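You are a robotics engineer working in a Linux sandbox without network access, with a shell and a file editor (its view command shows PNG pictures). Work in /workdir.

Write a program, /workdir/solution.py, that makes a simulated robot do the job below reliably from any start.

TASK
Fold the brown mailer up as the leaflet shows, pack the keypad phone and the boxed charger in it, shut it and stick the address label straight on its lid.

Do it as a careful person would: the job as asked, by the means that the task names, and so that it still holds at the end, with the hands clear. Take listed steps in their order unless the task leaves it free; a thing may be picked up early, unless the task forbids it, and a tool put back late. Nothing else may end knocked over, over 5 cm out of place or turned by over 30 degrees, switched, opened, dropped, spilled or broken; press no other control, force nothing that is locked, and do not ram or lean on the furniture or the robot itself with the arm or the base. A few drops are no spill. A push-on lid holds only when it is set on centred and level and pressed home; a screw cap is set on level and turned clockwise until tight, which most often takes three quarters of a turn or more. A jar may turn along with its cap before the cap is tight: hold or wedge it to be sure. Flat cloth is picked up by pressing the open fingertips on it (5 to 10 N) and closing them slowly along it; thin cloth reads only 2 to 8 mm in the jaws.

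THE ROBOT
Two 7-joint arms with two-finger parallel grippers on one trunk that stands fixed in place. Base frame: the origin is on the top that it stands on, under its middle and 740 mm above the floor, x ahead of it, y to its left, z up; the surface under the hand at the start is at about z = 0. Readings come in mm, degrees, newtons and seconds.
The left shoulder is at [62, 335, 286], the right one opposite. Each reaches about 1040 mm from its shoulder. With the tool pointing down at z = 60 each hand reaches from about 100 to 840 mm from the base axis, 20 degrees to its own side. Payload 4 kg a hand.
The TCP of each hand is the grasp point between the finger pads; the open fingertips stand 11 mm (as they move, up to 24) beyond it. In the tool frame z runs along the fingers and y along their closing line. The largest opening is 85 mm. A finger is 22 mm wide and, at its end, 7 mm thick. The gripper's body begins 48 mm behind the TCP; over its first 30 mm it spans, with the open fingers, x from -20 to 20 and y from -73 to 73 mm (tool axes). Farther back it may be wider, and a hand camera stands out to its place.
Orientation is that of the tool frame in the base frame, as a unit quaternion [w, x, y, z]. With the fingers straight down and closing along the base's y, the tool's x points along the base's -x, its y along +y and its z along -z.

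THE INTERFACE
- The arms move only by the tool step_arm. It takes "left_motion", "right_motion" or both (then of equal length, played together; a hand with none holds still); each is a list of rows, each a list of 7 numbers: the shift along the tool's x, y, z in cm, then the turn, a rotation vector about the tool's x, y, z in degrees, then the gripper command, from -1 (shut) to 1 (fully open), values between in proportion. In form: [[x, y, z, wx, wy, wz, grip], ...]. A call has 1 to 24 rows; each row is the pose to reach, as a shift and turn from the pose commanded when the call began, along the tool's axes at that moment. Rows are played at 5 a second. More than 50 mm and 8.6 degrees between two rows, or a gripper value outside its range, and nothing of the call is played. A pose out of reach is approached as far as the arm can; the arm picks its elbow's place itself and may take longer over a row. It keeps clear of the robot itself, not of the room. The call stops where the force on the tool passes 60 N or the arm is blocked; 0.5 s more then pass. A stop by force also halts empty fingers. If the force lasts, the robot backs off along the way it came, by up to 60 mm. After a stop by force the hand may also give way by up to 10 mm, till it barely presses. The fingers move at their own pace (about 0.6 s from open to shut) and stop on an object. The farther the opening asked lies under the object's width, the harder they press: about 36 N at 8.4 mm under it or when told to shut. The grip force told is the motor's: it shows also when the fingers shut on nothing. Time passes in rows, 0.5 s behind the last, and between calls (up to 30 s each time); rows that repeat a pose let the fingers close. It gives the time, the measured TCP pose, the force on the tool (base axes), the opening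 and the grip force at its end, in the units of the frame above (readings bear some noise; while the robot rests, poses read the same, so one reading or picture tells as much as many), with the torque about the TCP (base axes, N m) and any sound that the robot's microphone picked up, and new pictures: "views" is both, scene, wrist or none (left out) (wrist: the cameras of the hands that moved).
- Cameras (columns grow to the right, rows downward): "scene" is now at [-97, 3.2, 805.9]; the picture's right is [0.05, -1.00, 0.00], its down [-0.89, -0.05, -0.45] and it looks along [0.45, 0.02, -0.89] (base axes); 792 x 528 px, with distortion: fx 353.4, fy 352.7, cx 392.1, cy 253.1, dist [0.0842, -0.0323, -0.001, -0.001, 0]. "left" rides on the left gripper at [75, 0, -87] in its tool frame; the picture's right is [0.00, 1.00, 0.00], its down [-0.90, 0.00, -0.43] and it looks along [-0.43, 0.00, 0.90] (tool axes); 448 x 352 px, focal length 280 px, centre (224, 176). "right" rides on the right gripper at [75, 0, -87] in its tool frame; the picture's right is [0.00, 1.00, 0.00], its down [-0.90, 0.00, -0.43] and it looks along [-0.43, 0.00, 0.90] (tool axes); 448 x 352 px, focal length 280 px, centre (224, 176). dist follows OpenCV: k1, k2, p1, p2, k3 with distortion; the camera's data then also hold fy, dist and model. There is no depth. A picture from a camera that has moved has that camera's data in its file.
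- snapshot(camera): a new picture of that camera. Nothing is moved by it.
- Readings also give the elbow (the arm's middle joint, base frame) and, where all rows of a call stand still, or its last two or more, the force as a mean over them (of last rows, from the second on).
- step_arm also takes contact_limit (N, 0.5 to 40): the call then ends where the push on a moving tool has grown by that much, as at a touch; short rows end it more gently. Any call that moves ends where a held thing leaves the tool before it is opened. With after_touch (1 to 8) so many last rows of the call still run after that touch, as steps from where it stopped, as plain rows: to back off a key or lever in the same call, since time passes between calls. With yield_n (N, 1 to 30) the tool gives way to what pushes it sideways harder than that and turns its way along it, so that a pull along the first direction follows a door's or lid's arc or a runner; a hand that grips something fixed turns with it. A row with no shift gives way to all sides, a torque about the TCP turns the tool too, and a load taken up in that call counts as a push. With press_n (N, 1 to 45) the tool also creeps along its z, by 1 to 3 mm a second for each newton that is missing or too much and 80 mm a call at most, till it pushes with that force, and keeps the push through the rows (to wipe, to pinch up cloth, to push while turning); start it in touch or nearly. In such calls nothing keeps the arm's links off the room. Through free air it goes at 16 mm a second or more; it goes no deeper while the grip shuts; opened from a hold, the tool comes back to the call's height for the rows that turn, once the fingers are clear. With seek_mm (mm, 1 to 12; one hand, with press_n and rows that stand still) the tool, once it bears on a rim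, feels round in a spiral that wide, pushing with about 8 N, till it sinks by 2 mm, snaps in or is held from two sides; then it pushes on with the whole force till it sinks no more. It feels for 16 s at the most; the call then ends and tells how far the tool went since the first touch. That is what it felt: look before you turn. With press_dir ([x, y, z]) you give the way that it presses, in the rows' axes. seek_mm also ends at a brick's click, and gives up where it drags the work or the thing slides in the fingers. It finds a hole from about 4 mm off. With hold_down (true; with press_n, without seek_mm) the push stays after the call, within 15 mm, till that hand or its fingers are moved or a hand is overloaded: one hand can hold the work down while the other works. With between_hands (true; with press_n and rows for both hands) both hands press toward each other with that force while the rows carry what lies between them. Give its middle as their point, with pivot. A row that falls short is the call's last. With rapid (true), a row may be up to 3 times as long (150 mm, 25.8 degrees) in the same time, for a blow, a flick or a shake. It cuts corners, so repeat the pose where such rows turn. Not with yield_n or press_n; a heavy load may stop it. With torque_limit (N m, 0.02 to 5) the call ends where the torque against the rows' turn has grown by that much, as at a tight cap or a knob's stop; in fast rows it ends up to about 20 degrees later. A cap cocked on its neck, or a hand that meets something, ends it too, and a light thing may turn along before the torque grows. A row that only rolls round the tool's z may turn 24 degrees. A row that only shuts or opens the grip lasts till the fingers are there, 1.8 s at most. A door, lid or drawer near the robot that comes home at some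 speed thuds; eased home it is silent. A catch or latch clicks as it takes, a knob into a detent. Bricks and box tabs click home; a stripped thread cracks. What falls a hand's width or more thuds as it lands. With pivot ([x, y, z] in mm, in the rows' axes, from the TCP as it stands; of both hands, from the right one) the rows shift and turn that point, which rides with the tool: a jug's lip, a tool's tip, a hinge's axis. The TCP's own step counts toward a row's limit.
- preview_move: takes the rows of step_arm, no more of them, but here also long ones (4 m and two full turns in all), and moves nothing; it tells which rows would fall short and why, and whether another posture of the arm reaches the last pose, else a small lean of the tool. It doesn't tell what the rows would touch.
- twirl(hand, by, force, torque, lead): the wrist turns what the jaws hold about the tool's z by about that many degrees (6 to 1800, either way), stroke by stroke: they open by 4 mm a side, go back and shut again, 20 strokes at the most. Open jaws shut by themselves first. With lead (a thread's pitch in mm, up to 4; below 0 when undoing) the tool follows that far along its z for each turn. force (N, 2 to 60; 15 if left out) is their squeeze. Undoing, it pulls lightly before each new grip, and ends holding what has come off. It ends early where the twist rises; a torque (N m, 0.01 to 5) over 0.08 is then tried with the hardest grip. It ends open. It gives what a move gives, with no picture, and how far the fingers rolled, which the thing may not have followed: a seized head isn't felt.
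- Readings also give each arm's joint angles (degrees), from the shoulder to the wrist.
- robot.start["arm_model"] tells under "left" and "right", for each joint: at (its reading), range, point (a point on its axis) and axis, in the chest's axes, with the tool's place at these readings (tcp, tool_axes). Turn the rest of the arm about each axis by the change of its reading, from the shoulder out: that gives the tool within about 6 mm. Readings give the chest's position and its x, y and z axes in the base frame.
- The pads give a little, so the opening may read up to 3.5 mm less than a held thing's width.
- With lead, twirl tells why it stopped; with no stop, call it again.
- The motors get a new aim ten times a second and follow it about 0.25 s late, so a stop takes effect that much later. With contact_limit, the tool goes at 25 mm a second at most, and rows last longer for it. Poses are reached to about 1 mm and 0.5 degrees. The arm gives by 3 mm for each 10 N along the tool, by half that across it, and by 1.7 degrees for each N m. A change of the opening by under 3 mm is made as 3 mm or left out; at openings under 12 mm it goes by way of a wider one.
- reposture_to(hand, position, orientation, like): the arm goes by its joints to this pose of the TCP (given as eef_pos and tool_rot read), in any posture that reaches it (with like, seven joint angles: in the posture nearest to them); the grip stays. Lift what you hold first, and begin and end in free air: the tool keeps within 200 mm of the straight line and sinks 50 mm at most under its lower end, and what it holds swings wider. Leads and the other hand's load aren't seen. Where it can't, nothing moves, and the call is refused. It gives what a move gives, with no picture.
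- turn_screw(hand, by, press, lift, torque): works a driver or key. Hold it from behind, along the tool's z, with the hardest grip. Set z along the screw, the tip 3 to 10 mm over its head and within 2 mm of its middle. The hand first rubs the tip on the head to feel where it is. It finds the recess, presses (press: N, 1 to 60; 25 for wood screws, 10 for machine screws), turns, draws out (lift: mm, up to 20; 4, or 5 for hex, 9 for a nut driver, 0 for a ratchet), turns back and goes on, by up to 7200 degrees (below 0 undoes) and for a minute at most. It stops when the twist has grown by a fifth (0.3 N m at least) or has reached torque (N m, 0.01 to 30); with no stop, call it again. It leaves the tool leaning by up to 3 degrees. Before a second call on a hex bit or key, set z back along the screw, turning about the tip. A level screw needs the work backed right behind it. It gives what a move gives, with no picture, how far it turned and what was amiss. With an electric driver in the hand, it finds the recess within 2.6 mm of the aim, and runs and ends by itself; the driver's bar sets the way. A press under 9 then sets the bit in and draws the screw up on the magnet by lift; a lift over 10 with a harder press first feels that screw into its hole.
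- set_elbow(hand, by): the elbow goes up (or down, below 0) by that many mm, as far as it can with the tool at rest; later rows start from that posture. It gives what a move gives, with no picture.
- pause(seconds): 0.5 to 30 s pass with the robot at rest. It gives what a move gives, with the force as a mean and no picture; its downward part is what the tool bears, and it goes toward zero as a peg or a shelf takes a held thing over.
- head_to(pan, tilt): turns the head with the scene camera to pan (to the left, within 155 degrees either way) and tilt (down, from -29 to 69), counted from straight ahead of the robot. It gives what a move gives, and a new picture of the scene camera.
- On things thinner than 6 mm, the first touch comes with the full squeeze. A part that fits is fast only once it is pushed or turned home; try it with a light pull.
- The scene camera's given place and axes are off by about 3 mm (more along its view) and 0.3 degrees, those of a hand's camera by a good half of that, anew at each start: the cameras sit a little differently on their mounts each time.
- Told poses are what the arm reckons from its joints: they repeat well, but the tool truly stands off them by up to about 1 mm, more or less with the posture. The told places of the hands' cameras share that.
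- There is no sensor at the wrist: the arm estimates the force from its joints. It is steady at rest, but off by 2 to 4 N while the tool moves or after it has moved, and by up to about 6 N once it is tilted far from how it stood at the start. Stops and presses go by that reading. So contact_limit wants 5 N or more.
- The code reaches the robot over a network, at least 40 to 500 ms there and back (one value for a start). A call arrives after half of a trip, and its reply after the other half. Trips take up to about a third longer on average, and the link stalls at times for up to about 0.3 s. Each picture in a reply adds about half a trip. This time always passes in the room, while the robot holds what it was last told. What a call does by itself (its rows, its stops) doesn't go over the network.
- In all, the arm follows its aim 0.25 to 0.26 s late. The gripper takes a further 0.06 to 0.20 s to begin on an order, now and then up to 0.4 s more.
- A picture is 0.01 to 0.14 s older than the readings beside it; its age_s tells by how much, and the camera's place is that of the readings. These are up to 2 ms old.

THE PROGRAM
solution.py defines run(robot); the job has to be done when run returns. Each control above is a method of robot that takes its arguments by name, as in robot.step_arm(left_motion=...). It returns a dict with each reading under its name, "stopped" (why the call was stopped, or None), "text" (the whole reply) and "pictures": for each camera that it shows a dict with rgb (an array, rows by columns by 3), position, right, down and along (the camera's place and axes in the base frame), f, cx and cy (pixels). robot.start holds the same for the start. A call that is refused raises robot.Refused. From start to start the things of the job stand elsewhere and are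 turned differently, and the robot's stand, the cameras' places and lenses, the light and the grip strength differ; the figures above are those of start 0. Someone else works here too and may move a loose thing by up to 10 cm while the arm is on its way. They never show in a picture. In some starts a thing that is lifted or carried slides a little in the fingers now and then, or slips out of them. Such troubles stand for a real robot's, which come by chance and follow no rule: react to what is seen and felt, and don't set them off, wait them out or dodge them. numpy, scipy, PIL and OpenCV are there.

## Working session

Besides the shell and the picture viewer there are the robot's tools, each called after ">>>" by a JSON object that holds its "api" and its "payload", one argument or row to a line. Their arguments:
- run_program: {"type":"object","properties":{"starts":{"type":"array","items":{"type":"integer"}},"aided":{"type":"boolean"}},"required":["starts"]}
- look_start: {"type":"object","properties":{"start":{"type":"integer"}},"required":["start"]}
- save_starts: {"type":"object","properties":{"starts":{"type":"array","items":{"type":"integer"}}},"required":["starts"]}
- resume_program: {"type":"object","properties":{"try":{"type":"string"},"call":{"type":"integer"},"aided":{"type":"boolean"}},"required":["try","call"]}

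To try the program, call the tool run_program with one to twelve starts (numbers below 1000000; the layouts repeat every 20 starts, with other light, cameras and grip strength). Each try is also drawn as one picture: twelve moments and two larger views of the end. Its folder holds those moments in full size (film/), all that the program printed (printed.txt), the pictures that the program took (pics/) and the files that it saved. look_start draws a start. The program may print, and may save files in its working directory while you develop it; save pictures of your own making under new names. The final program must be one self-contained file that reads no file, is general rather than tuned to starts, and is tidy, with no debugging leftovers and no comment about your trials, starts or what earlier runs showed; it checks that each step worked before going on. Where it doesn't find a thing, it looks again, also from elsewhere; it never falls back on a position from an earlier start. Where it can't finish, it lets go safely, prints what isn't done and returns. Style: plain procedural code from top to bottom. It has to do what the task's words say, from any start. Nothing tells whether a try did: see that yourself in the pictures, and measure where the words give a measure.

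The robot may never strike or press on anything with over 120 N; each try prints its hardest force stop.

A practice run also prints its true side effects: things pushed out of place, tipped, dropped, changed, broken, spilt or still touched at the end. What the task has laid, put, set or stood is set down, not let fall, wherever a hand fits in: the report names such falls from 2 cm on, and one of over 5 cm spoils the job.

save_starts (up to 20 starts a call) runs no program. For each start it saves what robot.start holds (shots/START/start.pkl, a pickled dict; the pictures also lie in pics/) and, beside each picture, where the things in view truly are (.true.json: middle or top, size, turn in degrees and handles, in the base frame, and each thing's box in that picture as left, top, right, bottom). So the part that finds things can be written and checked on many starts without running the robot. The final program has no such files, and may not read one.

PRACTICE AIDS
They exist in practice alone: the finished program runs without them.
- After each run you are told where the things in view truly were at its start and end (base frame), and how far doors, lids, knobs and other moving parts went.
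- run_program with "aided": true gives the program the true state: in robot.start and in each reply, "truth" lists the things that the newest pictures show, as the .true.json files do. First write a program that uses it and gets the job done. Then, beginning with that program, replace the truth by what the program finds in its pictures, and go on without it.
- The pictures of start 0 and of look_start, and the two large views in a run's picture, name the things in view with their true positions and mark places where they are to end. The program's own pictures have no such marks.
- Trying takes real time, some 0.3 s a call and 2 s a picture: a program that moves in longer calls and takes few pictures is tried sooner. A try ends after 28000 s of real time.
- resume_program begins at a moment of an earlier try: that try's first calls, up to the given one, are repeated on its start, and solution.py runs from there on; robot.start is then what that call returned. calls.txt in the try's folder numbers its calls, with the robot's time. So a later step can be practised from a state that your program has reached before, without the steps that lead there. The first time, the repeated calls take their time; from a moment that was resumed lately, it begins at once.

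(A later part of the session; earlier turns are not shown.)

```bash
cd /workdir && ls && ls dev && cat dev/mk.sh dev/pr.sh
```

```text
dev
pics
runs
shots
solution.py
start0
tmp
dbg.py
e1.py
e10.py
e11.py
e12.py
e13.py
e14.py
e15.py
e16.py
e17.py
e18.py
e19.py
e2.py
e20.py
e3.py
e4.py
e5.py
e6.py
e7.py
e8.py
e9.py
fake.py
fold.py
kin.py
lay.py
lib.py
lib2.py
mk.sh
mont.py
p0_head.py
p1_geom.py
p2_move.py
p4_fold.py
p5_pack.py
pr.sh
rect.py
#!/bin/bash
cd /workdir; cat dev/p[0-8]_*.py dev/dbg.py "$@" > solution.py; date
#!/bin/bash
d=$(ls -d /workdir/runs/* | tail -1); echo $d; cat $(find $d -name log.txt) | cut -c1-200 | sed -E 's/(L|R)(FE|BE|OW)=(89|90) //g; s/(L|R)(IW|WT)=(8[0-9]|9[0-9]) //g; s/FW=90 //'; date
```

```bash
cd /workdir && cat dev/p0_head.py dev/p1_geom.py dev/p2_move.py
```

```text
from itertools import product

import cv2
import numpy as np
from scipy.spatial.transform import Rotation

UP = np.array([0.0, 0.0, 1.0])
HANDS = {"left": 1, "right": -1}
OTHER = {"left": "right", "right": "left"}

state = {}


class Trouble(Exception):
    """A step did not go as it should."""


# ------------------------------------------------------------------ geometry

def vec(*values):
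    return np.array(values, float)


def unit(v):
    return np.asarray(v, float) / np.linalg.norm(v)


def cos_sin(degrees):
    return np.cos(np.radians(degrees)), np.sin(np.radians(degrees))


def wrap(degrees, period=360):
    return (degrees + period / 2) % period - period / 2


def turn(axis, degrees):
    cross = np.cross(np.eye(3), unit(axis))
    c, s = cos_sin(degrees)
    return np.eye(3) + np.multiply.outer(s, cross) + np.multiply.outer(1 - c, cross @ cross)


def yawed(degrees):
    return turn(UP, degrees)


def angle_between(a, b):
    return np.degrees(Rotation.from_matrix(a.T @ b).magnitude())


def placed(spot, points):
    """Points given in the frame of a spot (x, y, yaw), in the base frame."""
    return np.asarray(points, float) @ yawed(spot[2]).T + [spot[0], spot[1], 0]


def tool(camera, lean_u=0, lean_v=0):
    """Fingers down, the camera toward an azimuth, the hand's body leaned toward +u and +v."""
    lean = Rotation.from_rotvec(np.radians([-lean_v, lean_u, 0])).as_matrix()
    return lean @ yawed(camera) @ np.diag([1.0, -1.0, -1.0])


def reach(width):
    """How far the fingertips stand beyond the TCP."""
    return np.sqrt(57.5 ** 2 - (width / 2 - 5.7) ** 2) - 33.3


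def tips(point, R, width=0, y=0):
    """The pose that puts the fingertips' plane, at y along the closing line, on a point."""
    return np.asarray(point, float) - R @ vec(0, y, reach(width)), R, width


def on(spot, pose):
    return placed(spot, pose[0]), yawed(spot[2]) @ pose[1], pose[2]


def shifted(pose, by):
    return pose[0] + by, pose[1], pose[2]


def raised(pose, z):
    return shifted(pose, UP * max(0, z - pose[0][2]))


def opened(pose, width):
    return pose[0], pose[1], width


# ------------------------------------------------------- arms and obstacles

SHOULDER = vec(60, 330, 286)
UPPER_ARM, FOREARM, HAND = 421, 314, 310
HAND_BALLS = np.array([[0, 0, 10, 12], [0, 0, -10, 16], [0, 16, -32, 20], [0, -16, -32, 20], [0, 42, -66, 26],
                       [0, -42, -66, 26], [0, 0, -100, 42], [0, 0, -150, 45], [0, 0, -200, 47], [0, 0, -255, 47],
                       [0, 0, -310, 55], [75, 0, -95, 28], [45, 0, -185, 38]], float)


def posture(hand, p, R):
    """Joint angles, elbow and wrist with the elbow straight up; p and R may be stacks of poses."""
    mirror = vec(1, HANDS[hand], 1)
    p, R = p * mirror, R * np.outer(mirror, mirror)
    span = p - R[..., 2] * HAND - SHOULDER
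    length = np.clip(np.linalg.norm(span, axis=-1), 120, UPPER_ARM + FOREARM - 1)
    heading = np.degrees(np.arctan2(span[..., 1], span[..., 0]))
    bend = np.degrees(np.arccos((length ** 2 - UPPER_ARM ** 2 - FOREARM ** 2) / (2 * UPPER_ARM * FOREARM)))
    pitch = np.degrees(np.arctan2(np.hypot(span[..., 0], span[..., 1]), span[..., 2])
                       - np.arccos((UPPER_ARM ** 2 + length ** 2 - FOREARM ** 2) / (2 * UPPER_ARM * length)))
    W = np.swapaxes(yawed(heading) @ turn([0, 1, 0], pitch + bend), -1, -2) @ R @ yawed(180)
    wrist = np.degrees([np.arctan2(W[..., 1, 2], W[..., 0, 2]), np.arccos(np.clip(W[..., 2, 2], -1, 1)),
                        np.arctan2(W[..., 2, 1], -W[..., 2, 0])])
    elbow = SHOULDER + (yawed(heading) @ turn([0, 1, 0], pitch))[..., 2] * UPPER_ARM
    return np.stack([-heading, pitch, 0 * pitch, bend, *wrist], -1), elbow * mirror, (SHOULDER + span) * mirror


def body(hand, pose):
    """Balls (centres, radii) that cover an arm, and its margin to the joints' ends in about mm."""
    p, R = pose[:2]
    q, elbow, wrist = posture(hand, p, R)
    shoulder = SHOULDER * [1, HANDS[hand], 1]
    links = [shoulder + (elbow - shoulder) * t for t in (0.4, 0.6, 0.8, 1)]
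    links += [elbow + (wrist - elbow) * t for t in (0.2, 0.4, 0.6, 0.8)]
    balls = p[..., None, :] + HAND_BALLS[:, :3] @ np.swapaxes(R, -1, -2)
    margin = np.min([6 * (144 - q[..., 3]), 2 * (q[..., 3] - 20), 3 * (q[..., 5] - 5), 3 * (114 - q[..., 5]),
                     2 * (150 - abs(q[..., 4])), 1.5 * (165 - abs(q[..., 6]))], axis=0)
    return np.concatenate([balls, np.stack(links, -2)], -2), np.r_[HAND_BALLS[:, 3], [52] * 8], margin


def solid(spot, planes):
    """A convex obstacle from planes (nx, ny, nz, offset) given in the frame of a spot."""
    planes = np.array(planes, float)
    normals = planes[:, :3] @ yawed(spot[2]).T
    return normals, planes[:, 3] + normals @ vec(spot[0], spot[1], 0)


def block(spot, size):
    a, b = size[0] / 2, size[1] / 2
    return solid(spot, [[1, 0, 0, a], [-1, 0, 0, a], [0, 1, 0, b], [0, -1, 0, b], [0, 0, 1, size[2]]])


def distance(points, solids):
    gaps = [(points @ normals.T - offsets).max(-1) for normals, offsets in solids]
    return np.min(gaps, axis=0) if gaps else np.full(points.shape[:-1], 1e3)


def furniture():
    """What must not be touched: the walls, the leaflet, the label's feeder and the robot's own stand."""
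    mat = state["mat"]
    feeder = (*placed(state["label"], [0, 25, 0])[:2], state["label"][2])
    return [solid(mat, [[-1, 0, 0, -315]]), solid(mat, [[0, -1, 0, -610]]),
            solid(mat, [[-0.94, 0, 0.34, -85], [0, -1, 0, -120], [0, 0, 1, 270]]),
            block(feeder, (122, 144, 78)), block((-10, 0, 0), (110, 90, 900)),
            block((60, 330, 0), (96, 96, 200)), block((60, -330, 0), (96, 96, 200))]


def clearance(poses, solids, only=None):
    """The least room that arms in these poses have: to the solids, to each other and in their joints."""
    arms = [body(hand, pose) for hand, pose in poses.items()]
    gaps = [np.minimum(margin, (distance(centres, solids) - radii).min(-1))
            for hand, (centres, radii, margin) in zip(poses, arms) if only in (None, hand)]
    if len(arms) == 2:
        (a, ra, _), (b, rb, _) = arms
        gaps.append((np.linalg.norm(a[..., :, None, :] - b[..., None, :, :], axis=-1) - ra[:, None] - rb).min((-1, -2)))
    return np.min(np.broadcast_arrays(*gaps), axis=0)


# -------------------------------------------------------------------- motion

def call(control, **arguments):
    reply = getattr(state["robot"], control)(**arguments)
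    if "left_eef_pos" in reply:
        state["reading"] = reply
    return reply


def measured(hand):
    w, x, y, z = state["reading"][hand + "_tool_rot"]
    return vec(*state["reading"][hand + "_eef_pos"]), Rotation.from_quat([x, y, z, w]).as_matrix()


def force(hand):
    return vec(*state["reading"][hand + "_force"])


def width(hand):
    return state["reading"][hand + "_width"]


def aim(hand):
    """The pose and opening that the hand was last told."""
    return state["aim"][hand]


def blend(a, b, t):
    spin = Rotation.from_matrix(a[1].T @ b[1]).as_rotvec()
    return a[0] + (b[0] - a[0]) * t, a[1] @ Rotation.from_rotvec(spin * t).as_matrix(), a[2] + (b[2] - a[2]) * t


def row(start, pose):
    shift = start[1].T @ (pose[0] - start[0]) / 10
    spin = np.degrees(Rotation.from_matrix(start[1].T @ pose[1]).as_rotvec())
    return [*map(float, shift), *map(float, spin), float(np.clip(pose[2] / 42.5 - 1, -1, 1))]


def move(ways, mm=45, degrees=8, may_stop=False, **options):
    """Take each hand through its list of poses, in step with the other."""
    paths = {hand: [aim(hand)] for hand in ways}
    for k in range(max(map(len, ways.values()))):
        legs = {hand: (paths[hand][-1], way[min(k, len(way) - 1)]) for hand, way in ways.items()}
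        count = max(max(np.linalg.norm(b[0] - a[0]) / mm, angle_between(a[1], b[1]) / degrees) for a, b in legs.values())
        count = max(1, int(np.ceil(count - 1e-6)))
        for hand, (a, b) in legs.items():
            paths[hand] += [blend(a, b, (i + 1) / count) for i in range(count)]
    for first in range(1, max(map(len, paths.values())), 24):
        parts = {hand: path[first:first + 24] for hand, path in paths.items()}
        reply = call("step_arm", **{hand + "_motion": [row(aim(hand), pose) for pose in part]
                                    for hand, part in parts.items()}, **options)
        short = reply["stopped"] or "out of reach" in reply["text"]
        for hand, part in parts.items():
            state["aim"][hand] = (*measured(hand), part[-1][2]) if short else part[-1]
        if short and may_stop and reply["stopped"]:
            return True
        if short:
            raise Trouble(reply["stopped"] or "a pose was out of reach")
    return False


def fly(ways):
    move(ways, mm=75, degrees=12, rapid=True)


def swing(hand, pose):
    """Go by the joints to a pose, with the elbow up."""
    x, y, z, w = map(float, Rotation.from_matrix(pose[1]).as_quat())
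    reply = call("reposture_to", hand=hand, position=[float(v) for v in pose[0]], orientation=[w, x, y, z],
                 like=[float(v) for v in posture(hand, *pose[:2])[0]])
    state["aim"][hand] = (*(measured(hand) if reply["stopped"] else pose[:2]), aim(hand)[2])
    if reply["stopped"]:
        raise Trouble(reply["stopped"])


def elbow_astray(hand):
    return np.linalg.norm(posture(hand, *aim(hand)[:2])[1] - state["reading"][hand + "_elbow"]) > 70


def rest_pose(hand, R=None):
    return vec(370, 225 * HANDS[hand], 255), tool(0) if R is None else R, 0


def roll(a, b):
    """How far the tool turns about its own axis between two orientations."""
    return abs(np.degrees(Rotation.from_matrix(a.T @ b).as_rotvec()[2]))


def travel(goals, z=200):
    """Lift, cross at a safe height and come down on the goals. Large rolls are made at the hand's own side."""
    for hand, goal in goals.items():
        if roll(aim(hand)[1], goal[1]) > 35:
            camera = np.degrees(np.arctan2(goal[1][1, 0], goal[1][0, 0]))
            fly({hand: [raised(aim(hand), z), raised((rest_pose(hand)[0], *aim(hand)[1:]), z)]})
            swing(hand, rest_pose(hand, tool(camera)))
    fly({hand: [raised(aim(hand), z), raised(goal, z)] for hand, goal in goals.items()})
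    for hand in goals:
        if elbow_astray(hand):
            swing(hand, aim(hand))
    fly({hand: [goal] for hand, goal in goals.items()})


def stacked(poses, axis):
    return [np.expand_dims(np.array(part), axis) for part in zip(*poses)]


def aside(hand, busy):
    """A waiting pose for a hand, near where it is and clear of the poses that the other goes through."""
    R = tool(np.degrees(np.arctan2(aim(hand)[1][1, 0], aim(hand)[1][0, 0])))
    places = [(vec(x, y * HANDS[hand], z), R, 0)
              for x, y, z in product(range(130, 460, 60), range(225, 660, 60), (255, 330))]
    room = clearance({hand: stacked(places, 0), OTHER[hand]: stacked(busy, 1)}, furniture(), only=hand).min(0)
    return places[np.argmax(np.minimum(room, 60) - [np.linalg.norm(p - aim(hand)[0]) / 20 for p, _, _ in places])]


def pause(seconds):
    call("pause", seconds=seconds)
```

```bash
cd /workdir && cat dev/p4_fold.py dev/p5_pack.py
```

```text
# ------------------------------------------------------------------- folding

FRONT, BACK = -90, 90
WALL_REST = 80
ENDS = {"front wall": (-54, -1, 63), "flap": (221.4, 1, 57.6)}
SIDE_WALL = [(168, -56), (200, -52), (231, -49), (231, 0), (231, 49), (200, 52), (168, 56), (144, 58)]
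FLAT = SIDE_WALL + [(144, 98), (141, 163), (141, 196), (87, 215), (45, 224), (0, 224)]
RIMS = {"front wall": FLAT + [(0, -58), (70, -58), (144, -58), (80, 270), (45, 279), (0, 279)],
        "flap": FLAT + [(0, -117), (60, -117), (120, -113), (144, -98)],
        "blank": FLAT + [(0, -117), (60, -117), (120, -113), (144, -98), (80, 270), (45, 279), (0, 279)]}
RIMS = {name: np.array([(side * u, v, 0) for side in (1, -1) for u, v in half], float) for name, half in RIMS.items()}
RIMS["lid up"] = np.array([(side * u, v, z) for side in (1, -1) for u, v, z in
                           [(u, v, 0) for u, v in SIDE_WALL + [(0, -58), (70, -58), (144, -58)]]
                           + [(0, 120, 45), (70, 120, 45), (141, 100, 32), (141, 170, 80), (80, 195, 98), (0, 195, 98)]], float)


def box(pose):
    """A pose in the mailer's frame, in the base frame."""
    return on(state["box"], pose)


def corner_drop(R):
    """How far the lowest corner of the shut fingertips lies under their middle."""
    return half_extent(UP, R)


def half_extent(direction, R):
    return 11 * abs(direction @ R[:, 0]) + 6 * abs(direction @ R[:, 1])


def hold_pose(u, v, R, gap=0):
    return tips([u, v, 3 + gap + corner_drop(R)], R)


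def hold(hand, u, v, R, newtons=35):
    """Press the card down on the table with the shut fingertips."""
    touch = box(hold_pose(u, v, R))
    give = touch[1] @ np.diag([0.25, 0.25, 0.43]) @ touch[1].T @ -UP
    move({hand: [touch, shifted(touch, give * newtons)]}, mm=12)
    missing = newtons - force(hand)[2]
    if abs(missing) > 8:
        move({hand: [shifted(aim(hand), give * np.clip(missing, -15, 25))]}, mm=6)
    rep(hand, 'hold')
    if force(hand)[2] < newtons / 2:
        raise Trouble("the holding hand found no support")


def let_go(hand):
    move({hand: [shifted(aim(hand), UP * 26)]}, mm=13)


def pusher(hinge, out, angle, length, overlap, R, opening=0, y=0):
    """The pose in which a fingertip bears on the outside of a panel that stands at this angle."""
    c, s = cos_sin(angle)
    along, normal, finger = out * c + UP * s, out * s - UP * c, -R[:, 2]
    edge = hinge + along * length + normal * 1.5
    if finger @ normal < 0:
        across = unit(out - finger * (out @ finger))
        point = edge - finger * overlap + across * half_extent(across, R)
    else:
        point = edge - along * overlap + normal * half_extent(normal, R)
    point[2] = max(point[2], 1.5 + corner_drop(R))
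    return tips(point, R, opening, y)


def on_edge(hinge, out, angle, radius, R):
    """The pose in which the fingertips' inner corner is on an arc round a crease."""
    c, s = cos_sin(angle)
    return tips(hinge * [1, 1, 0] + out * (half_extent(out, R) + radius * c) + UP * (radius * s - 2 + corner_drop(R)), R)


def peel(hand, hinge, out, length, R, arc):
    """Lift a flat panel by the friction on its edge, along an arc of (angle, squeeze), till a crease takes a set."""
    def at(angle, squeeze):
        return box(on_edge(hinge, out, angle, length - squeeze, R))

    move({hand: [shifted(at(0, -9), UP * 4), at(0, -9)]}, mm=25)
    move({hand: [at(0, -1), at(*arc[0]), at(*arc[0])]}, mm=12)
    rep(hand, 'preload')
    move({hand: [at(*step) for step in arc[1:]]}, mm=7)
    rep(hand, 'peeled'); snap(hand)
    move({hand: [at(arc[-1][0], -20)]}, mm=15)
    snap(hand, 'free')


def scoop(hand, hinge, out, length, R, last, overlap=12, dwell=6):
    """Get under a panel that is off the table, push it over to an angle and let the crease set."""
    clear = hinge + out * (length + 24)
    high = raised(tips(clear, R), (yawed(-state["box"][2]) @ aim(hand)[0])[2])
    angles = [a for a in range(10, last - 5, 15)] + [last]
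    way = [high, tips(clear + UP * (2 + corner_drop(R)), R)] + [pusher(hinge, out, a, length, overlap, R) for a in angles]
    move({hand: [box(pose) for pose in way]})
    rep(hand, 'over'); snap(hand)
    pause(dwell)
    move({hand: [box(pusher(hinge, out, a, length, overlap, R)) for a in np.linspace(last, last / 2, 5)[1:]]})
    snap(hand, 'free')


def plan_end(name):
    """Choose hands, places and leans for raising an end panel wherever the blank lies."""
    v, way, length = ENDS[name]
    out, solids, options = vec(0, way, 0), furniture() + loose_solids(), []
    for u in (-62, -28, 28, 62):
        hinge = vec(u, v, 1.5)
        holds = [(u, v - 78 * way, tool(camera, 32 * cos_sin(toward)[0], -32 * way * cos_sin(toward)[1]))
                 for toward in (20, 55, 90, 125, 160) for camera in range(0, 360, 30)]
        holding = stacked([box(hold_pose(*h)) for h in holds], 0)
        for worker, camera, lean in product(HANDS, (FRONT, BACK, 0, 180), (0, 20)):
            upright, leaning = tool(camera), tool(camera, 0, lean * way)
            work = [on_edge(hinge, out, 0, length + 12, upright), on_edge(hinge, out, 50, length - 10, upright)]
            work += [pusher(hinge, out, angle, length, 12, leaning) for angle in (0, 141)]
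            room = clearance({worker: stacked(map(box, work), 1), OTHER[worker]: holding}, solids).min(0)
            rolls = abs(wrap(camera + state["box"][2])) + np.degrees(np.arccos(holding[1][0, :, 0, 0]))
            score = np.minimum(room, 25) - rolls / 20
            options.append((score.max(), name, worker, hinge, upright, leaning, holds[score.argmax()], room[score.argmax()]))
    best = max(options, key=lambda option: option[0])
    print('plan', *best[1:4], 'cam', best[4][:2, 0], 'lean', round(-best[5][1, 2], 1), 'hold cam', best[6][2][:2, 0], 'up', -best[6][2][:2, 2], 'room', round(best[7]), 'score', round(best[0]))
    return best[:7]


def raise_end(plan):
    _, name, worker, hinge, upright, leaning, holding = plan
    holder, out, length = OTHER[worker], vec(0, ENDS[name][1], 0), ENDS[name][2]
    travel({holder: box(hold_pose(*holding, gap=15)),
            worker: box(shifted(on_edge(hinge, out, 0, length + 15, upright), UP * 25))})
    snap(worker); snap(holder); truebox()
    hold(holder, *holding)
    peel(worker, hinge, out, length, upright, [(angle, 9) for angle in range(0, 51, 5)])
    scoop(worker, hinge, out, length, leaning, 141)
    let_go(holder)


def end_grip(name, opening, z=28):
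    v, way, _ = ENDS[name]
    return tips([0, v + way * min(5, opening), z], tool(0), opening)


def pinch(hand, approach, shut):
    """Come down astride a wall and shut the fingers on it."""
    move({hand: [approach, opened(shut, approach[2])]}, mm=30)
    move({hand: [shut]})
    rep(hand, 'pinch')
    if not 1 < width(hand) < 16:
        raise Trouble("the fingers did not close on the card")


def raise_lid():
    """Lift the lid by its tuck flap till the back wall's crease sets, then push it up from below."""
    def lifted(angle):
        c, s = cos_sin(angle)
        R = tool(0, 0, -angle / 2.5)
        return box(tips(hinge + vec(0, c, s) * 167.4 - R[:, 2] * 26.5, R))

    hinge, out, holding = vec(0, 54, 1.5), vec(0, 1, 0), (0, 0, tool(0, 0, -10))
    travel({"right": box(hold_pose(*holding, gap=15)), "left": box(end_grip("flap", 40, 80))})
    hold("right", *holding, 25)
    pinch("left", box(end_grip("flap", 40)), lifted(0))
    move({"left": [lifted(angle) for angle in (10, 20, 30, 40)]})
    snap('left', 'lifted')
    move({"left": [lifted(angle) for angle in (40, 40, 40, 30, 18)]})
    move({"left": [opened(lifted(18), 36), shifted(opened(lifted(18), 36), UP * 50)]})
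    snap('left', 'free')
    move({"left": [box(tips([0, 262, 115], tool(0, 0, 25)))]})
    scoop("left", hinge, out, 169, tool(0, 0, 25), 70, overlap=14, dwell=3)
    let_go("right")


def spots_grid(yaw):
    xs, ys = np.meshgrid(np.arange(170, 560, 15.0), np.arange(-330, 331, 15.0))
    return np.c_[xs.ravel(), ys.ravel(), 0 * xs.ravel()], yawed(yaw)


def room_at(origins, turning, outline, stances, solids):
    """The least room for the card and for the hands' stances, at each of many origins."""
    gaps = [distance(origins[:, None] + outline @ turning.T, solids).min(1)]
    for stance in stances:
        gaps.append(clearance({hand: (origins + turning @ pose[0], turning @ pose[1]) for hand, pose in stance.items()}, solids))
    return np.min(gaps, axis=0)


def choose_spot(yaw, swerves, outline, stances):
    """The spot near a yaw at which the card and the hands' stances have the most room."""
    options = []
    for swerve in swerves:
        origins, turning = spots_grid(yaw + swerve)
        room = room_at(origins, turning, outline, stances, furniture())
        loose = room_at(origins, turning, outline, stances, loose_solids())
        score = np.minimum(room, 35) + 0.15 * np.clip(loose, -20, 25) - abs(swerve) / 6 - np.hypot(origins[:, 0] - 400, origins[:, 1]) / 40
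        options.append((score.max(), (*origins[score.argmax(), :2], yaw + swerve), room[score.argmax()], loose[score.argmax()]))
    best = max(options, key=lambda option: option[0])
    print('spot', np.array(best[1]), 'room', round(best[2]), 'loose', round(best[3]))
    return best[1]


def plan_slide(start, goal, outline, handle):
    """The hand and the row of spots through which the mailer slides best from one spot to another."""
    options = []
    for hand, low in (("left", -215), ("right", -125)):
        first = (start[2] - low) % 360 + low
        steps = int(abs(goal[2] - first) // 15) + 2
        yaws = np.r_[[first] * 2, np.linspace(first, goal[2], steps), [goal[2]] * 2]
        origins = spots_grid(0)[0]
        hops = ((origins[:, None] - origins) ** 2).sum(-1) / 40
        cost, links = ((origins[:, :2] - start[:2]) ** 2).sum(1) / 40, []
        for yaw in yaws:
            stances = [{hand: end_grip(handle, 0)}]
            hard, soft = (room_at(origins, yawed(yaw), outline, stances, s) for s in (furniture(), loose_solids()))
            cost = cost + np.maximum(0, 25 - hard) ** 2 * 4 + np.clip(20 - soft, 0, 30) ** 2 / 4
            links.append((cost + hops).argmin(1))
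            reached, cost = cost, (cost + hops).min(1)
        reached = reached + ((origins[:, :2] - goal[:2]) ** 2).sum(1) / 40
        index = [reached.argmin()]
        for link in links[-2::-1]:
            index.insert(0, link[index[0]])
        options.append((reached.min(), hand, [(*origins[i, :2], yaw) for i, yaw in zip(index, yaws)] + [goal]))
    best = min(options, key=lambda option: option[0])
    print('slide', best[1], 'cost', round(best[0]), 'hard', round(min(distance(placed(s, outline), furniture()).min() for s in best[2])),
          'soft', round(min(distance(placed(s, outline), loose_solids()).min() for s in best[2])))
    return best[1:]


def slide(goal, outline, handle):
    """Take the mailer by its front wall and slide it to a spot."""
    hand, spots = plan_slide(state["box"], goal, outline, handle)
    busy = [on(spot, end_grip(handle, 0)) for spot in [state["box"]] + spots]
    travel({OTHER[hand]: aside(OTHER[hand], busy + [aim(hand), rest_pose(hand)])}, z=120)
    travel({hand: box(end_grip(handle, 40, 80))})
    pinch(hand, box(end_grip(handle, 40)), box(end_grip(handle, 0)))
    for i in range(0, len(spots), 4):
        move({hand: [on(spot, end_grip(handle, 0, 29)) for spot in spots[i:i + 4]]}, mm=30, degrees=4)
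    state["box"] = goal
    move({hand: [opened(aim(hand), 36)]})
    move({hand: [box(end_grip(handle, 36, 100))]})
    snap(hand)


def lid_stances():
    out, flap, wall = vec(0, 1, 0), vec(0, 221.4, 1.5), vec(0, 54, 1.5)
    return [{"left": on_edge(flap, out, 0, 75, tool(0))}, {"right": on_edge(-wall, -out, 0, 80, tool(0))},
            {"left": on_edge(wall, out, 0, 195, tool(0, 0, 25))}, {"right": hold_pose(0, 5, tool(0, 0, -8))}]


def side_stances():
    return [{hand: tips([255 * s, 0, 0], tool(FRONT)), OTHER[hand]: hold_pose(-45 * s, -15, tool(FRONT, -25 * s, -10))}
            for hand, s in HANDS.items()] + [
            {hand: tips([130 * s, v, 30], tool(FRONT, 10 * s, lean))} for hand, s in HANDS.items() for v, lean in ((-75, 0), (70, -30))] + [
            {hand: tips([130 * s, 70, 125], tool(FRONT, 45 * s, -20))} for hand, s in HANDS.items()]


def hand_at(side):
    return "left" if side > 0 else "right"


def fold_back_wall():
    """Push lid and back wall over from behind, so that they spring back to upright."""
    side = 1 if state["box"][1] > 0 else -1
    holder, worker = hand_at(side), hand_at(-side)
    holding, R = (185 * side, 15, tool(FRONT, 25 * side)), tool(FRONT, -12 * side)
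    hinge, out = vec(-25 * side, 54, 1.5), vec(0, 1, 0)
    travel({holder: box(hold_pose(*holding, gap=15)), worker: box(pusher(hinge, out, 25, 185, 22, R))}, z=240)
    snap(worker); truebox()
    hold(holder, *holding, 30)
    way = [pusher(hinge, out, a, 168, 22, R) for a in (35, 50, 65, 80, 95, 110, 125, 135)]
    way += [pusher(hinge, out, 134, 168, 116, R)]
    move({worker: [box(pose) for pose in way + [shifted(way[-1], vec(0, -3, -12))]]}, mm=25)
    rep(worker, 'over'); snap(worker); snap(holder)
    pause(10)
    way = [pusher(hinge, out, 134, 168, 116, R)] + [pusher(hinge, out, a, 168, 22, R) for a in (130, 110, 95, 82, 70)]
    move({worker: [box(pose) for pose in way + [tips([hinge[0], 130, 215], R)]]}, mm=35)
    snap(worker, 'free')
    let_go(holder)


def swung(pose, point, axis, degrees):
    """A pose turned about an axis through a point."""
    T = turn(axis, degrees)
    return point + T @ (pose[0] - point), T @ pose[1], pose[2]


def front_grip(side, opening=0, z=28):
    """The grip on the front wall that leaves room for work on one side."""
    return tips([-32 * side, -54 - min(5, opening), z], tool(90 + 90 * side, -20 * side), opening)


def ear_pusher(side, end, angle, R):
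    """The pose in which the fingertips bear on an ear (end: -1 front, 1 back) folded in by an angle."""
    c, s = cos_sin(WALL_REST if end > 0 else 90)
    upward, inward, outward = vec(0, end * c, s), vec(0, -end * s, c), vec(side, 0, 0)
    c, s = cos_sin(angle)
    along, normal = outward * c + inward * s, outward * s - inward * c
    return tips(vec(94.8 * side, 54 * end, 1.5) + upward * (11 + corner_drop(R)) + along * 34
                + normal * (1.5 + half_extent(normal, R)), R)


def fold_ear(side, end):
    hand = hand_at(side)
    R = tool(FRONT, 48 * side, -8) if end > 0 else tool(FRONT, 12 * side, 0)
    start = shifted(ear_pusher(side, end, 0, R), vec(0, 14 * end, 0))
    outside = shifted(start, vec(45 * side, 0, 5))
    beside = shifted(outside, vec(0, -75 * end, 15))
    fly({hand: [box(beside)]})
    way = [outside, start] + [ear_pusher(side, end, a, R) for a in range(0, 161, 20)]
    move({hand: [box(pose) for pose in way]}, mm=25)
    rep(hand, 'ear'); snap(hand)
    pause(4)
    move({hand: [box(ear_pusher(side, end, a, R)) for a in (135, 110, 85)] + [box(beside)]}, mm=25)
    snap(hand, 'free')


def roller(side, rise, bend, lean, opening=0):
    """The pose in which the inner finger bears on an inner wall, bent by an angle against the risen outer wall."""
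    out, R = vec(side, 0, 0), tool(FRONT, lean * side, -8)
    hinge = vec(98.2 * side, -4, 1.5) + (out * cos_sin(rise)[0] + UP * cos_sin(rise)[1]) * 63.1
    return pusher(hinge, out, rise + bend, 67, 18, R, opening, y=opening / 2 * np.sign(R[:, 1] @ -out))


def astride(side, inner, outer, z):
    """The pose with the pads at these distances from the mailer's middle, either side of a side wall."""
    return tips([(inner + outer) / 2 * side, -4, z], tool(FRONT, 0, -8), outer - inner)


def raise_side(side):
    """Lift the mailer a little, put a finger under a side wall and push that up till its creases set."""
    hand, holder, hinge = hand_at(side), hand_at(-side), vec(-32 * side, -54, 1.5)
    under = tips([223 * side, -4, 7], tool(FRONT, 35 * side))
    relaxed = swung(front_grip(side), hinge, [1, 0, 0], 16)
    lifted = shifted(swung(relaxed, hinge, [0, 1, 0], -3 * side), UP * 24)
    fly({hand: [box(shifted(under, vec(35 * side, 0, 25))), box(shifted(under, vec(35 * side, 0, 0)))]})
    move({holder: [box(pose) for pose in (front_grip(side), relaxed, lifted)]}, mm=10, degrees=5)
    rep(holder, 'lifted'); snap(hand)
    move({hand: [box(under)]}, mm=15)
    move({holder: [box(pose) for pose in (relaxed, front_grip(side), front_grip(side, z=20))]}, mm=10, degrees=5)
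    rep(holder, 'down'); snap(hand)
    move({hand: [box(roller(side, *step)) for step in ((4, 20, 35), (14, 26, 35), (28, 32, 35), (42, 38, 30), (58, 42, 22))]}, mm=20)
    rep(hand, 'rise58'); snap(hand)
    pause(2)
    move({hand: [box(pose) for pose in (roller(side, 40, 30, 22), tips([250 * side, 0, 100], tool(FRONT, 22 * side)))]}, mm=30)
    snap(hand, 'free')


def nudge_back_wall(side):
    """Push the lid's wing from behind, so that the back wall stands as upright as its crease lets it."""
    hand, R = hand_at(side), tool(FRONT, 20 * side)
    fly({hand: [box(tips([u * side, v, 128], R)) for u, v in ((215, 60), (200, 140), (112, 140))]})
    move({hand: [box(tips([112 * side, v, 128], R)) for v in (56, 56, 110)]}, mm=18)
    fly({hand: [box(tips([u * side, v, 128], R)) for u, v in ((200, 125), (215, 60))]})
    snap(hand, 'nudged')


def roll_side(side):
    """Raise an outer wall over the ears and roll its inner wall down against it."""
    hand, gap = hand_at(side), 62
    fly({hand: [box(tips([250 * side, 0, z], tool(FRONT, 25 * side))) for z in (110, 35)]})
    steps = (20, 15, 25), (32, 25, 25), (46, 35, 25), (60, 40, 20), (72, 42, 14, 20), (84, 44, 7, 40), (93, 48, 0, gap)
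    move({hand: [box(roller(side, *step)) for step in steps]}, mm=25)
    move({hand: [box(roller(side, 93, bend, 0, gap)) for bend in (66, 82)]}, mm=10)
    for steps in (((53, 113, 59), (54, 104, 49), (60, 102, 38), (69, 101, 29), (77, 100, 24)), ((82, 101, 28),) * 2, ((94.7, 94.7, 31),)):
        move({hand: [box(astride(side, *step)) for step in steps]}, mm=6, may_stop=True)
        rep(hand, 'shut'); snap(hand)
    move({hand: [box(astride(side, 82, 108, 29))]})
    move({hand: [box(astride(side, 82, 108, 78)), box(astride(side, 95, 95, 78))]}, may_stop=True)


def seat_tabs(side):
    """Press on a rolled wall's top, so that its tabs click into their slots."""
    hand = hand_at(side)
    move({hand: [box(astride(side, 95, 95, z)) for z in (78, 70)]})
    move({hand: [box(astride(side, 95, 95, 52))]}, mm=5)
    rep(hand, 'seated')
    move({hand: [box(astride(side, 95, 95, 85))]}, mm=16)
    snap(hand)


def wing_pusher(side, u, ahead, opening):
    """The pose in which the front finger's pad is so far ahead of the upright lid, at the height of its wings."""
    c, s = cos_sin(WALL_REST + 3)
    R = turn([1, 0, 0], WALL_REST + 3 - 90) @ tool(90 - 90 * side, 55 * side)
    return tips(vec(u * side, 54, 1.5) + vec(0, c, s) * 112 + vec(0, -s, c) * (ahead - opening / 2), R, opening)


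def fold_wing(side):
    """Sweep a lid wing forward and in, and squeeze it against the lid till its crease sets."""
    hand = hand_at(side)
    travel({hand: box(wing_pusher(side, 175, -25, 0))}, z=150)
    steps = (124, -25, 0), (124, 0, 0), (122, 22, 25), (114, 38, 55), (100, 42, 72), (82, 40, 72), (68, 34, 64), (56, 24, 44)
    move({hand: [box(wing_pusher(side, *step)) for step in steps]}, mm=12)
    rep(hand, 'swept'); snap(hand)
    move({hand: [box(wing_pusher(side, 55, 11.5, 13))]}, mm=3, may_stop=True)
    rep(hand, 'squeezed'); snap(hand)
    pause(4)
    move({hand: [box(wing_pusher(side, *step)) for step in ((58, 26, 46), (80, 34, 56), (175, 34, 56))]}, mm=25, may_stop=True)
    snap(hand, 'free')


def bend_lid_back(side):
    """Push the lid back by the edge of its flap, out of the way of the packing."""
    hand, R = hand_at(side), tool(90 - 90 * side, 15 * side)
    fly({hand: [box(tips([u * side, -5, z], R)) for u, z in ((170, 200), (40, 200), (40, 160))]})
    move({hand: [box(tips([40 * side, v, 166], R)) for v in (20, 105)]}, mm=15)
    rep(hand, 'lid back'); snap(hand)
    pause(4)
    move({hand: [box(tips([40 * side, 30, z], R)) for z in (166, 220)]}, mm=25)
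    snap(hand, 'free')


def release_front(side):
    holder = hand_at(-side)
    move({holder: [box(front_grip(side))]})
    move({holder: [opened(aim(holder), 30)]})
    move({holder: [shifted(aim(holder), -aim(holder)[1][:, 2] * 70)]}, may_stop=True)


def fold_side(side):
    hand, holder = hand_at(side), hand_at(-side)
    travel({holder: box(front_grip(side, 40, 85)), hand: box(tips([180 * side, 0, 60], tool(FRONT)))}, z=230)
    pinch(holder, box(front_grip(side, 40)), box(front_grip(side)))
    move({holder: [box(front_grip(side, z=19))]}, mm=5)
    rep(holder, 'hold'); snap(hand); truebox()
    fold_ear(side, -1)
    fold_ear(side, 1)
    print('CALL', state['n'])
    raise_side(side); truebox()
    if side < 0:
        nudge_back_wall(side)
    print('CALL', state['n'])
    roll_side(side); truebox()
    seat_tabs(side)
    print('CALL', state['n'])
    fold_wing(side)
    if side > 0:
        bend_lid_back(side)
    release_front(side)


# ------------------------------------------------------- packing and shutting

def grip_on(name, flip, opening):
    """A grip in a thing's own frame: the phone across its width near one end, the charger across its length."""
    pose = tips([-30, 0, 8], tool(0), opening) if name == "phone" else tips([0, 0, 10], tool(90), opening)
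    return on((0, 0, flip), pose)


def pick(name):
    span = {"phone": 47, "charger": 74}[name]
    others = furniture() + [block(state[n], SIZES[n]) for n in SIZES if n != name and n in state]
    flip = max((0, 180), key=lambda f: min(20, clearance({"left": on(state[name], grip_on(name, f, span))}, others))
               + 10 * on(state[name], grip_on(name, f, span))[1][:2, 0].sum())
    wide = on(state[name], grip_on(name, flip, min(85, span + 30)))
    travel({"left": raised(wide, 70)}, z=230)
    move({"left": [wide]}, mm=25)
    move({"left": [opened(on(state[name], grip_on(name, flip, span)), span - 7)]})
    rep("left", 'gripped')
    move({"left": [raised(aim("left"), 130)]}, mm=30)
    del state[name]


def pack_phone():
    pick("phone")
    down = swung(shifted(grip_on("phone", 0, 47), vec(0, 1, 3.5)), vec(56, 0, 3), [0, 1, 0], 8)
    over = raised(opened(down, aim("left")[2]), 130)
    swing("left", (aim("left")[0], box(over)[1], 0))
    funnel = [shifted(over, vec(0, v, z)) for v, z in ((-38, -10), (-22, -32), (0, -48))]
    move({"left": [box(pose) for pose in [shifted(over, vec(170, -38, 0))] + funnel]})
    snap('left', 'over')
    move({"left": [box(opened(down, over[2]))]}, mm=8, contact_limit=8, may_stop=True)
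    rep("left", 'down'); snap('left')
    move({"left": [opened(aim("left"), 52)]})
    rep("left", 'open')
    move({"left": [box(opened(pose, 52)) for pose in funnel[::-1]]}, mm=20)
    snap('left', 'up'); print(TR['keypad phone'])
    swing("left", box(tips([0, -37, 110], tool(FRONT))))
    move({"left": [box(tips([0, -37, z], tool(FRONT, 0, 11))) for z in (75, 9)]}, mm=15)
    rep("left", 'behind')
    move({"left": [box(tips([0, -3.5, 9], tool(FRONT)))]}, mm=6)
    rep("left", 'pushed')
    move({"left": [box(tips([0, -15, z], tool(FRONT))) for z in (12, 110)]}, mm=25)
    snap('left', 'up'); print(TR['keypad phone']); truebox()
    move({"left": [box(tips([170, -35, 110], tool(FRONT)))]})


def pack_charger():
    pick("charger")
    down = shifted(grip_on("charger", 180, 74), vec(0, -20.5, 3.5))
    over = raised(opened(down, aim("left")[2]), 130)
    swing("left", (aim("left")[0], box(over)[1], 0))
    move({"left": [box(shifted(over, vec(170, -15, 0))), box(over)]})
    snap('left', 'over')
    move({"left": [box(raised(opened(down, over[2]), 60))]}, mm=20)
    move({"left": [box(opened(down, over[2]))]}, mm=8, contact_limit=8, may_stop=True)
    rep("left", 'down'); snap('left')
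    move({"left": [opened(aim("left"), 82)]})
    move({"left": [raised(aim("left"), 130)]}, mm=20)
    snap('left', 'up'); print(TR['boxed charger'], TR['keypad phone']); truebox()


def closer(lid, flap, lean, behind=35, opening=None):
    """The pose with one fingertip on the lid, so far behind its front edge, and the other on the tuck flap.

    lid is the lid's angle from upright and flap the tuck flap's angle against it."""
    (c, s), (cf, sf), R = cos_sin(lid), cos_sin(lid + flap), tool(180, 0, -lean)
    corner = vec(-15, 54, 64.6) + vec(0, -s, c) * 104.4
    on_lid = corner - vec(0, -s, c) * behind + vec(0, c, s) * 1.5
    forward = R[:, 1] * -np.sign(R[1, 1])
    if opening is None:
        opening = ((corner - on_lid) @ vec(0, cf, sf) + 1.5) / (forward @ vec(0, cf, sf))
    return tips(on_lid + forward * opening / 2, R, opening)


def shut():
    R = tool(FRONT, 35)
    rim = tips([99.7, -5, 66], R)
    start = shifted(closer(-28, 82, -22, 22, 85), vec(0, 12, 0))
    travel({"left": box(shifted(rim, vec(12, 0, 20))), "right": box(shifted(start, vec(0, 20, 70)))}, z=250)
    move({"left": [box(rim), box(shifted(rim, vec(-3, 0, -12)))]}, mm=6)
    rep("left", 'holding'); snap("right")
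    way = [start] + [closer(lid, 82, lean, behind, 85) for lid, lean, behind in ((-15, -22, 25), (0, -22, 30), (15, -24, 37), (30, -27, 44), (43, -32, 50))]
    move({"right": [box(pose) for pose in way + [closer(43, 82, -32, 50, 65)]]}, mm=15)
    rep("right", 'lid43'); snap("right"); snap("left")
    for flap, lean in ((82, -17), (100, -12), (117, -8)):
        move({"right": [box(closer(43, flap, lean, 50))]}, mm=10, degrees=4, may_stop=True)
        rep("right", 'flap'); snap("left")
    for lid, lean in ((56, 5), (68, 16), (77, 24)):
        move({"right": [box(closer(lid, 117, lean, 50))]}, mm=5, may_stop=True)
        rep("right", 'enter'); snap("left")
    for lid, lean, behind, opening in ((79, 12, 50, 60), (81, 0, 48, 64), (86, -10, 40, 55), (92, -10, 25, 40)):
        move({"right": [box(closer(lid, 90, lean, behind, opening))]}, mm=6, may_stop=True)
        rep("right", 'tucked'); snap("left")
    move({"right": [shifted(aim("right"), -UP * 8)]}, mm=3, may_stop=True)
    rep("right", 'pressed'); snap("right"); snap("left")
    pause(3)
    move({"right": [raised(aim("right"), 190)]}, mm=20, may_stop=True)
    snap("right", 'free')
    move({"left": [box(shifted(rim, vec(30, 0, 40)))]}, mm=20)
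    pause(3); snap("right", 'free'); snap("left"); snap('scene')
```

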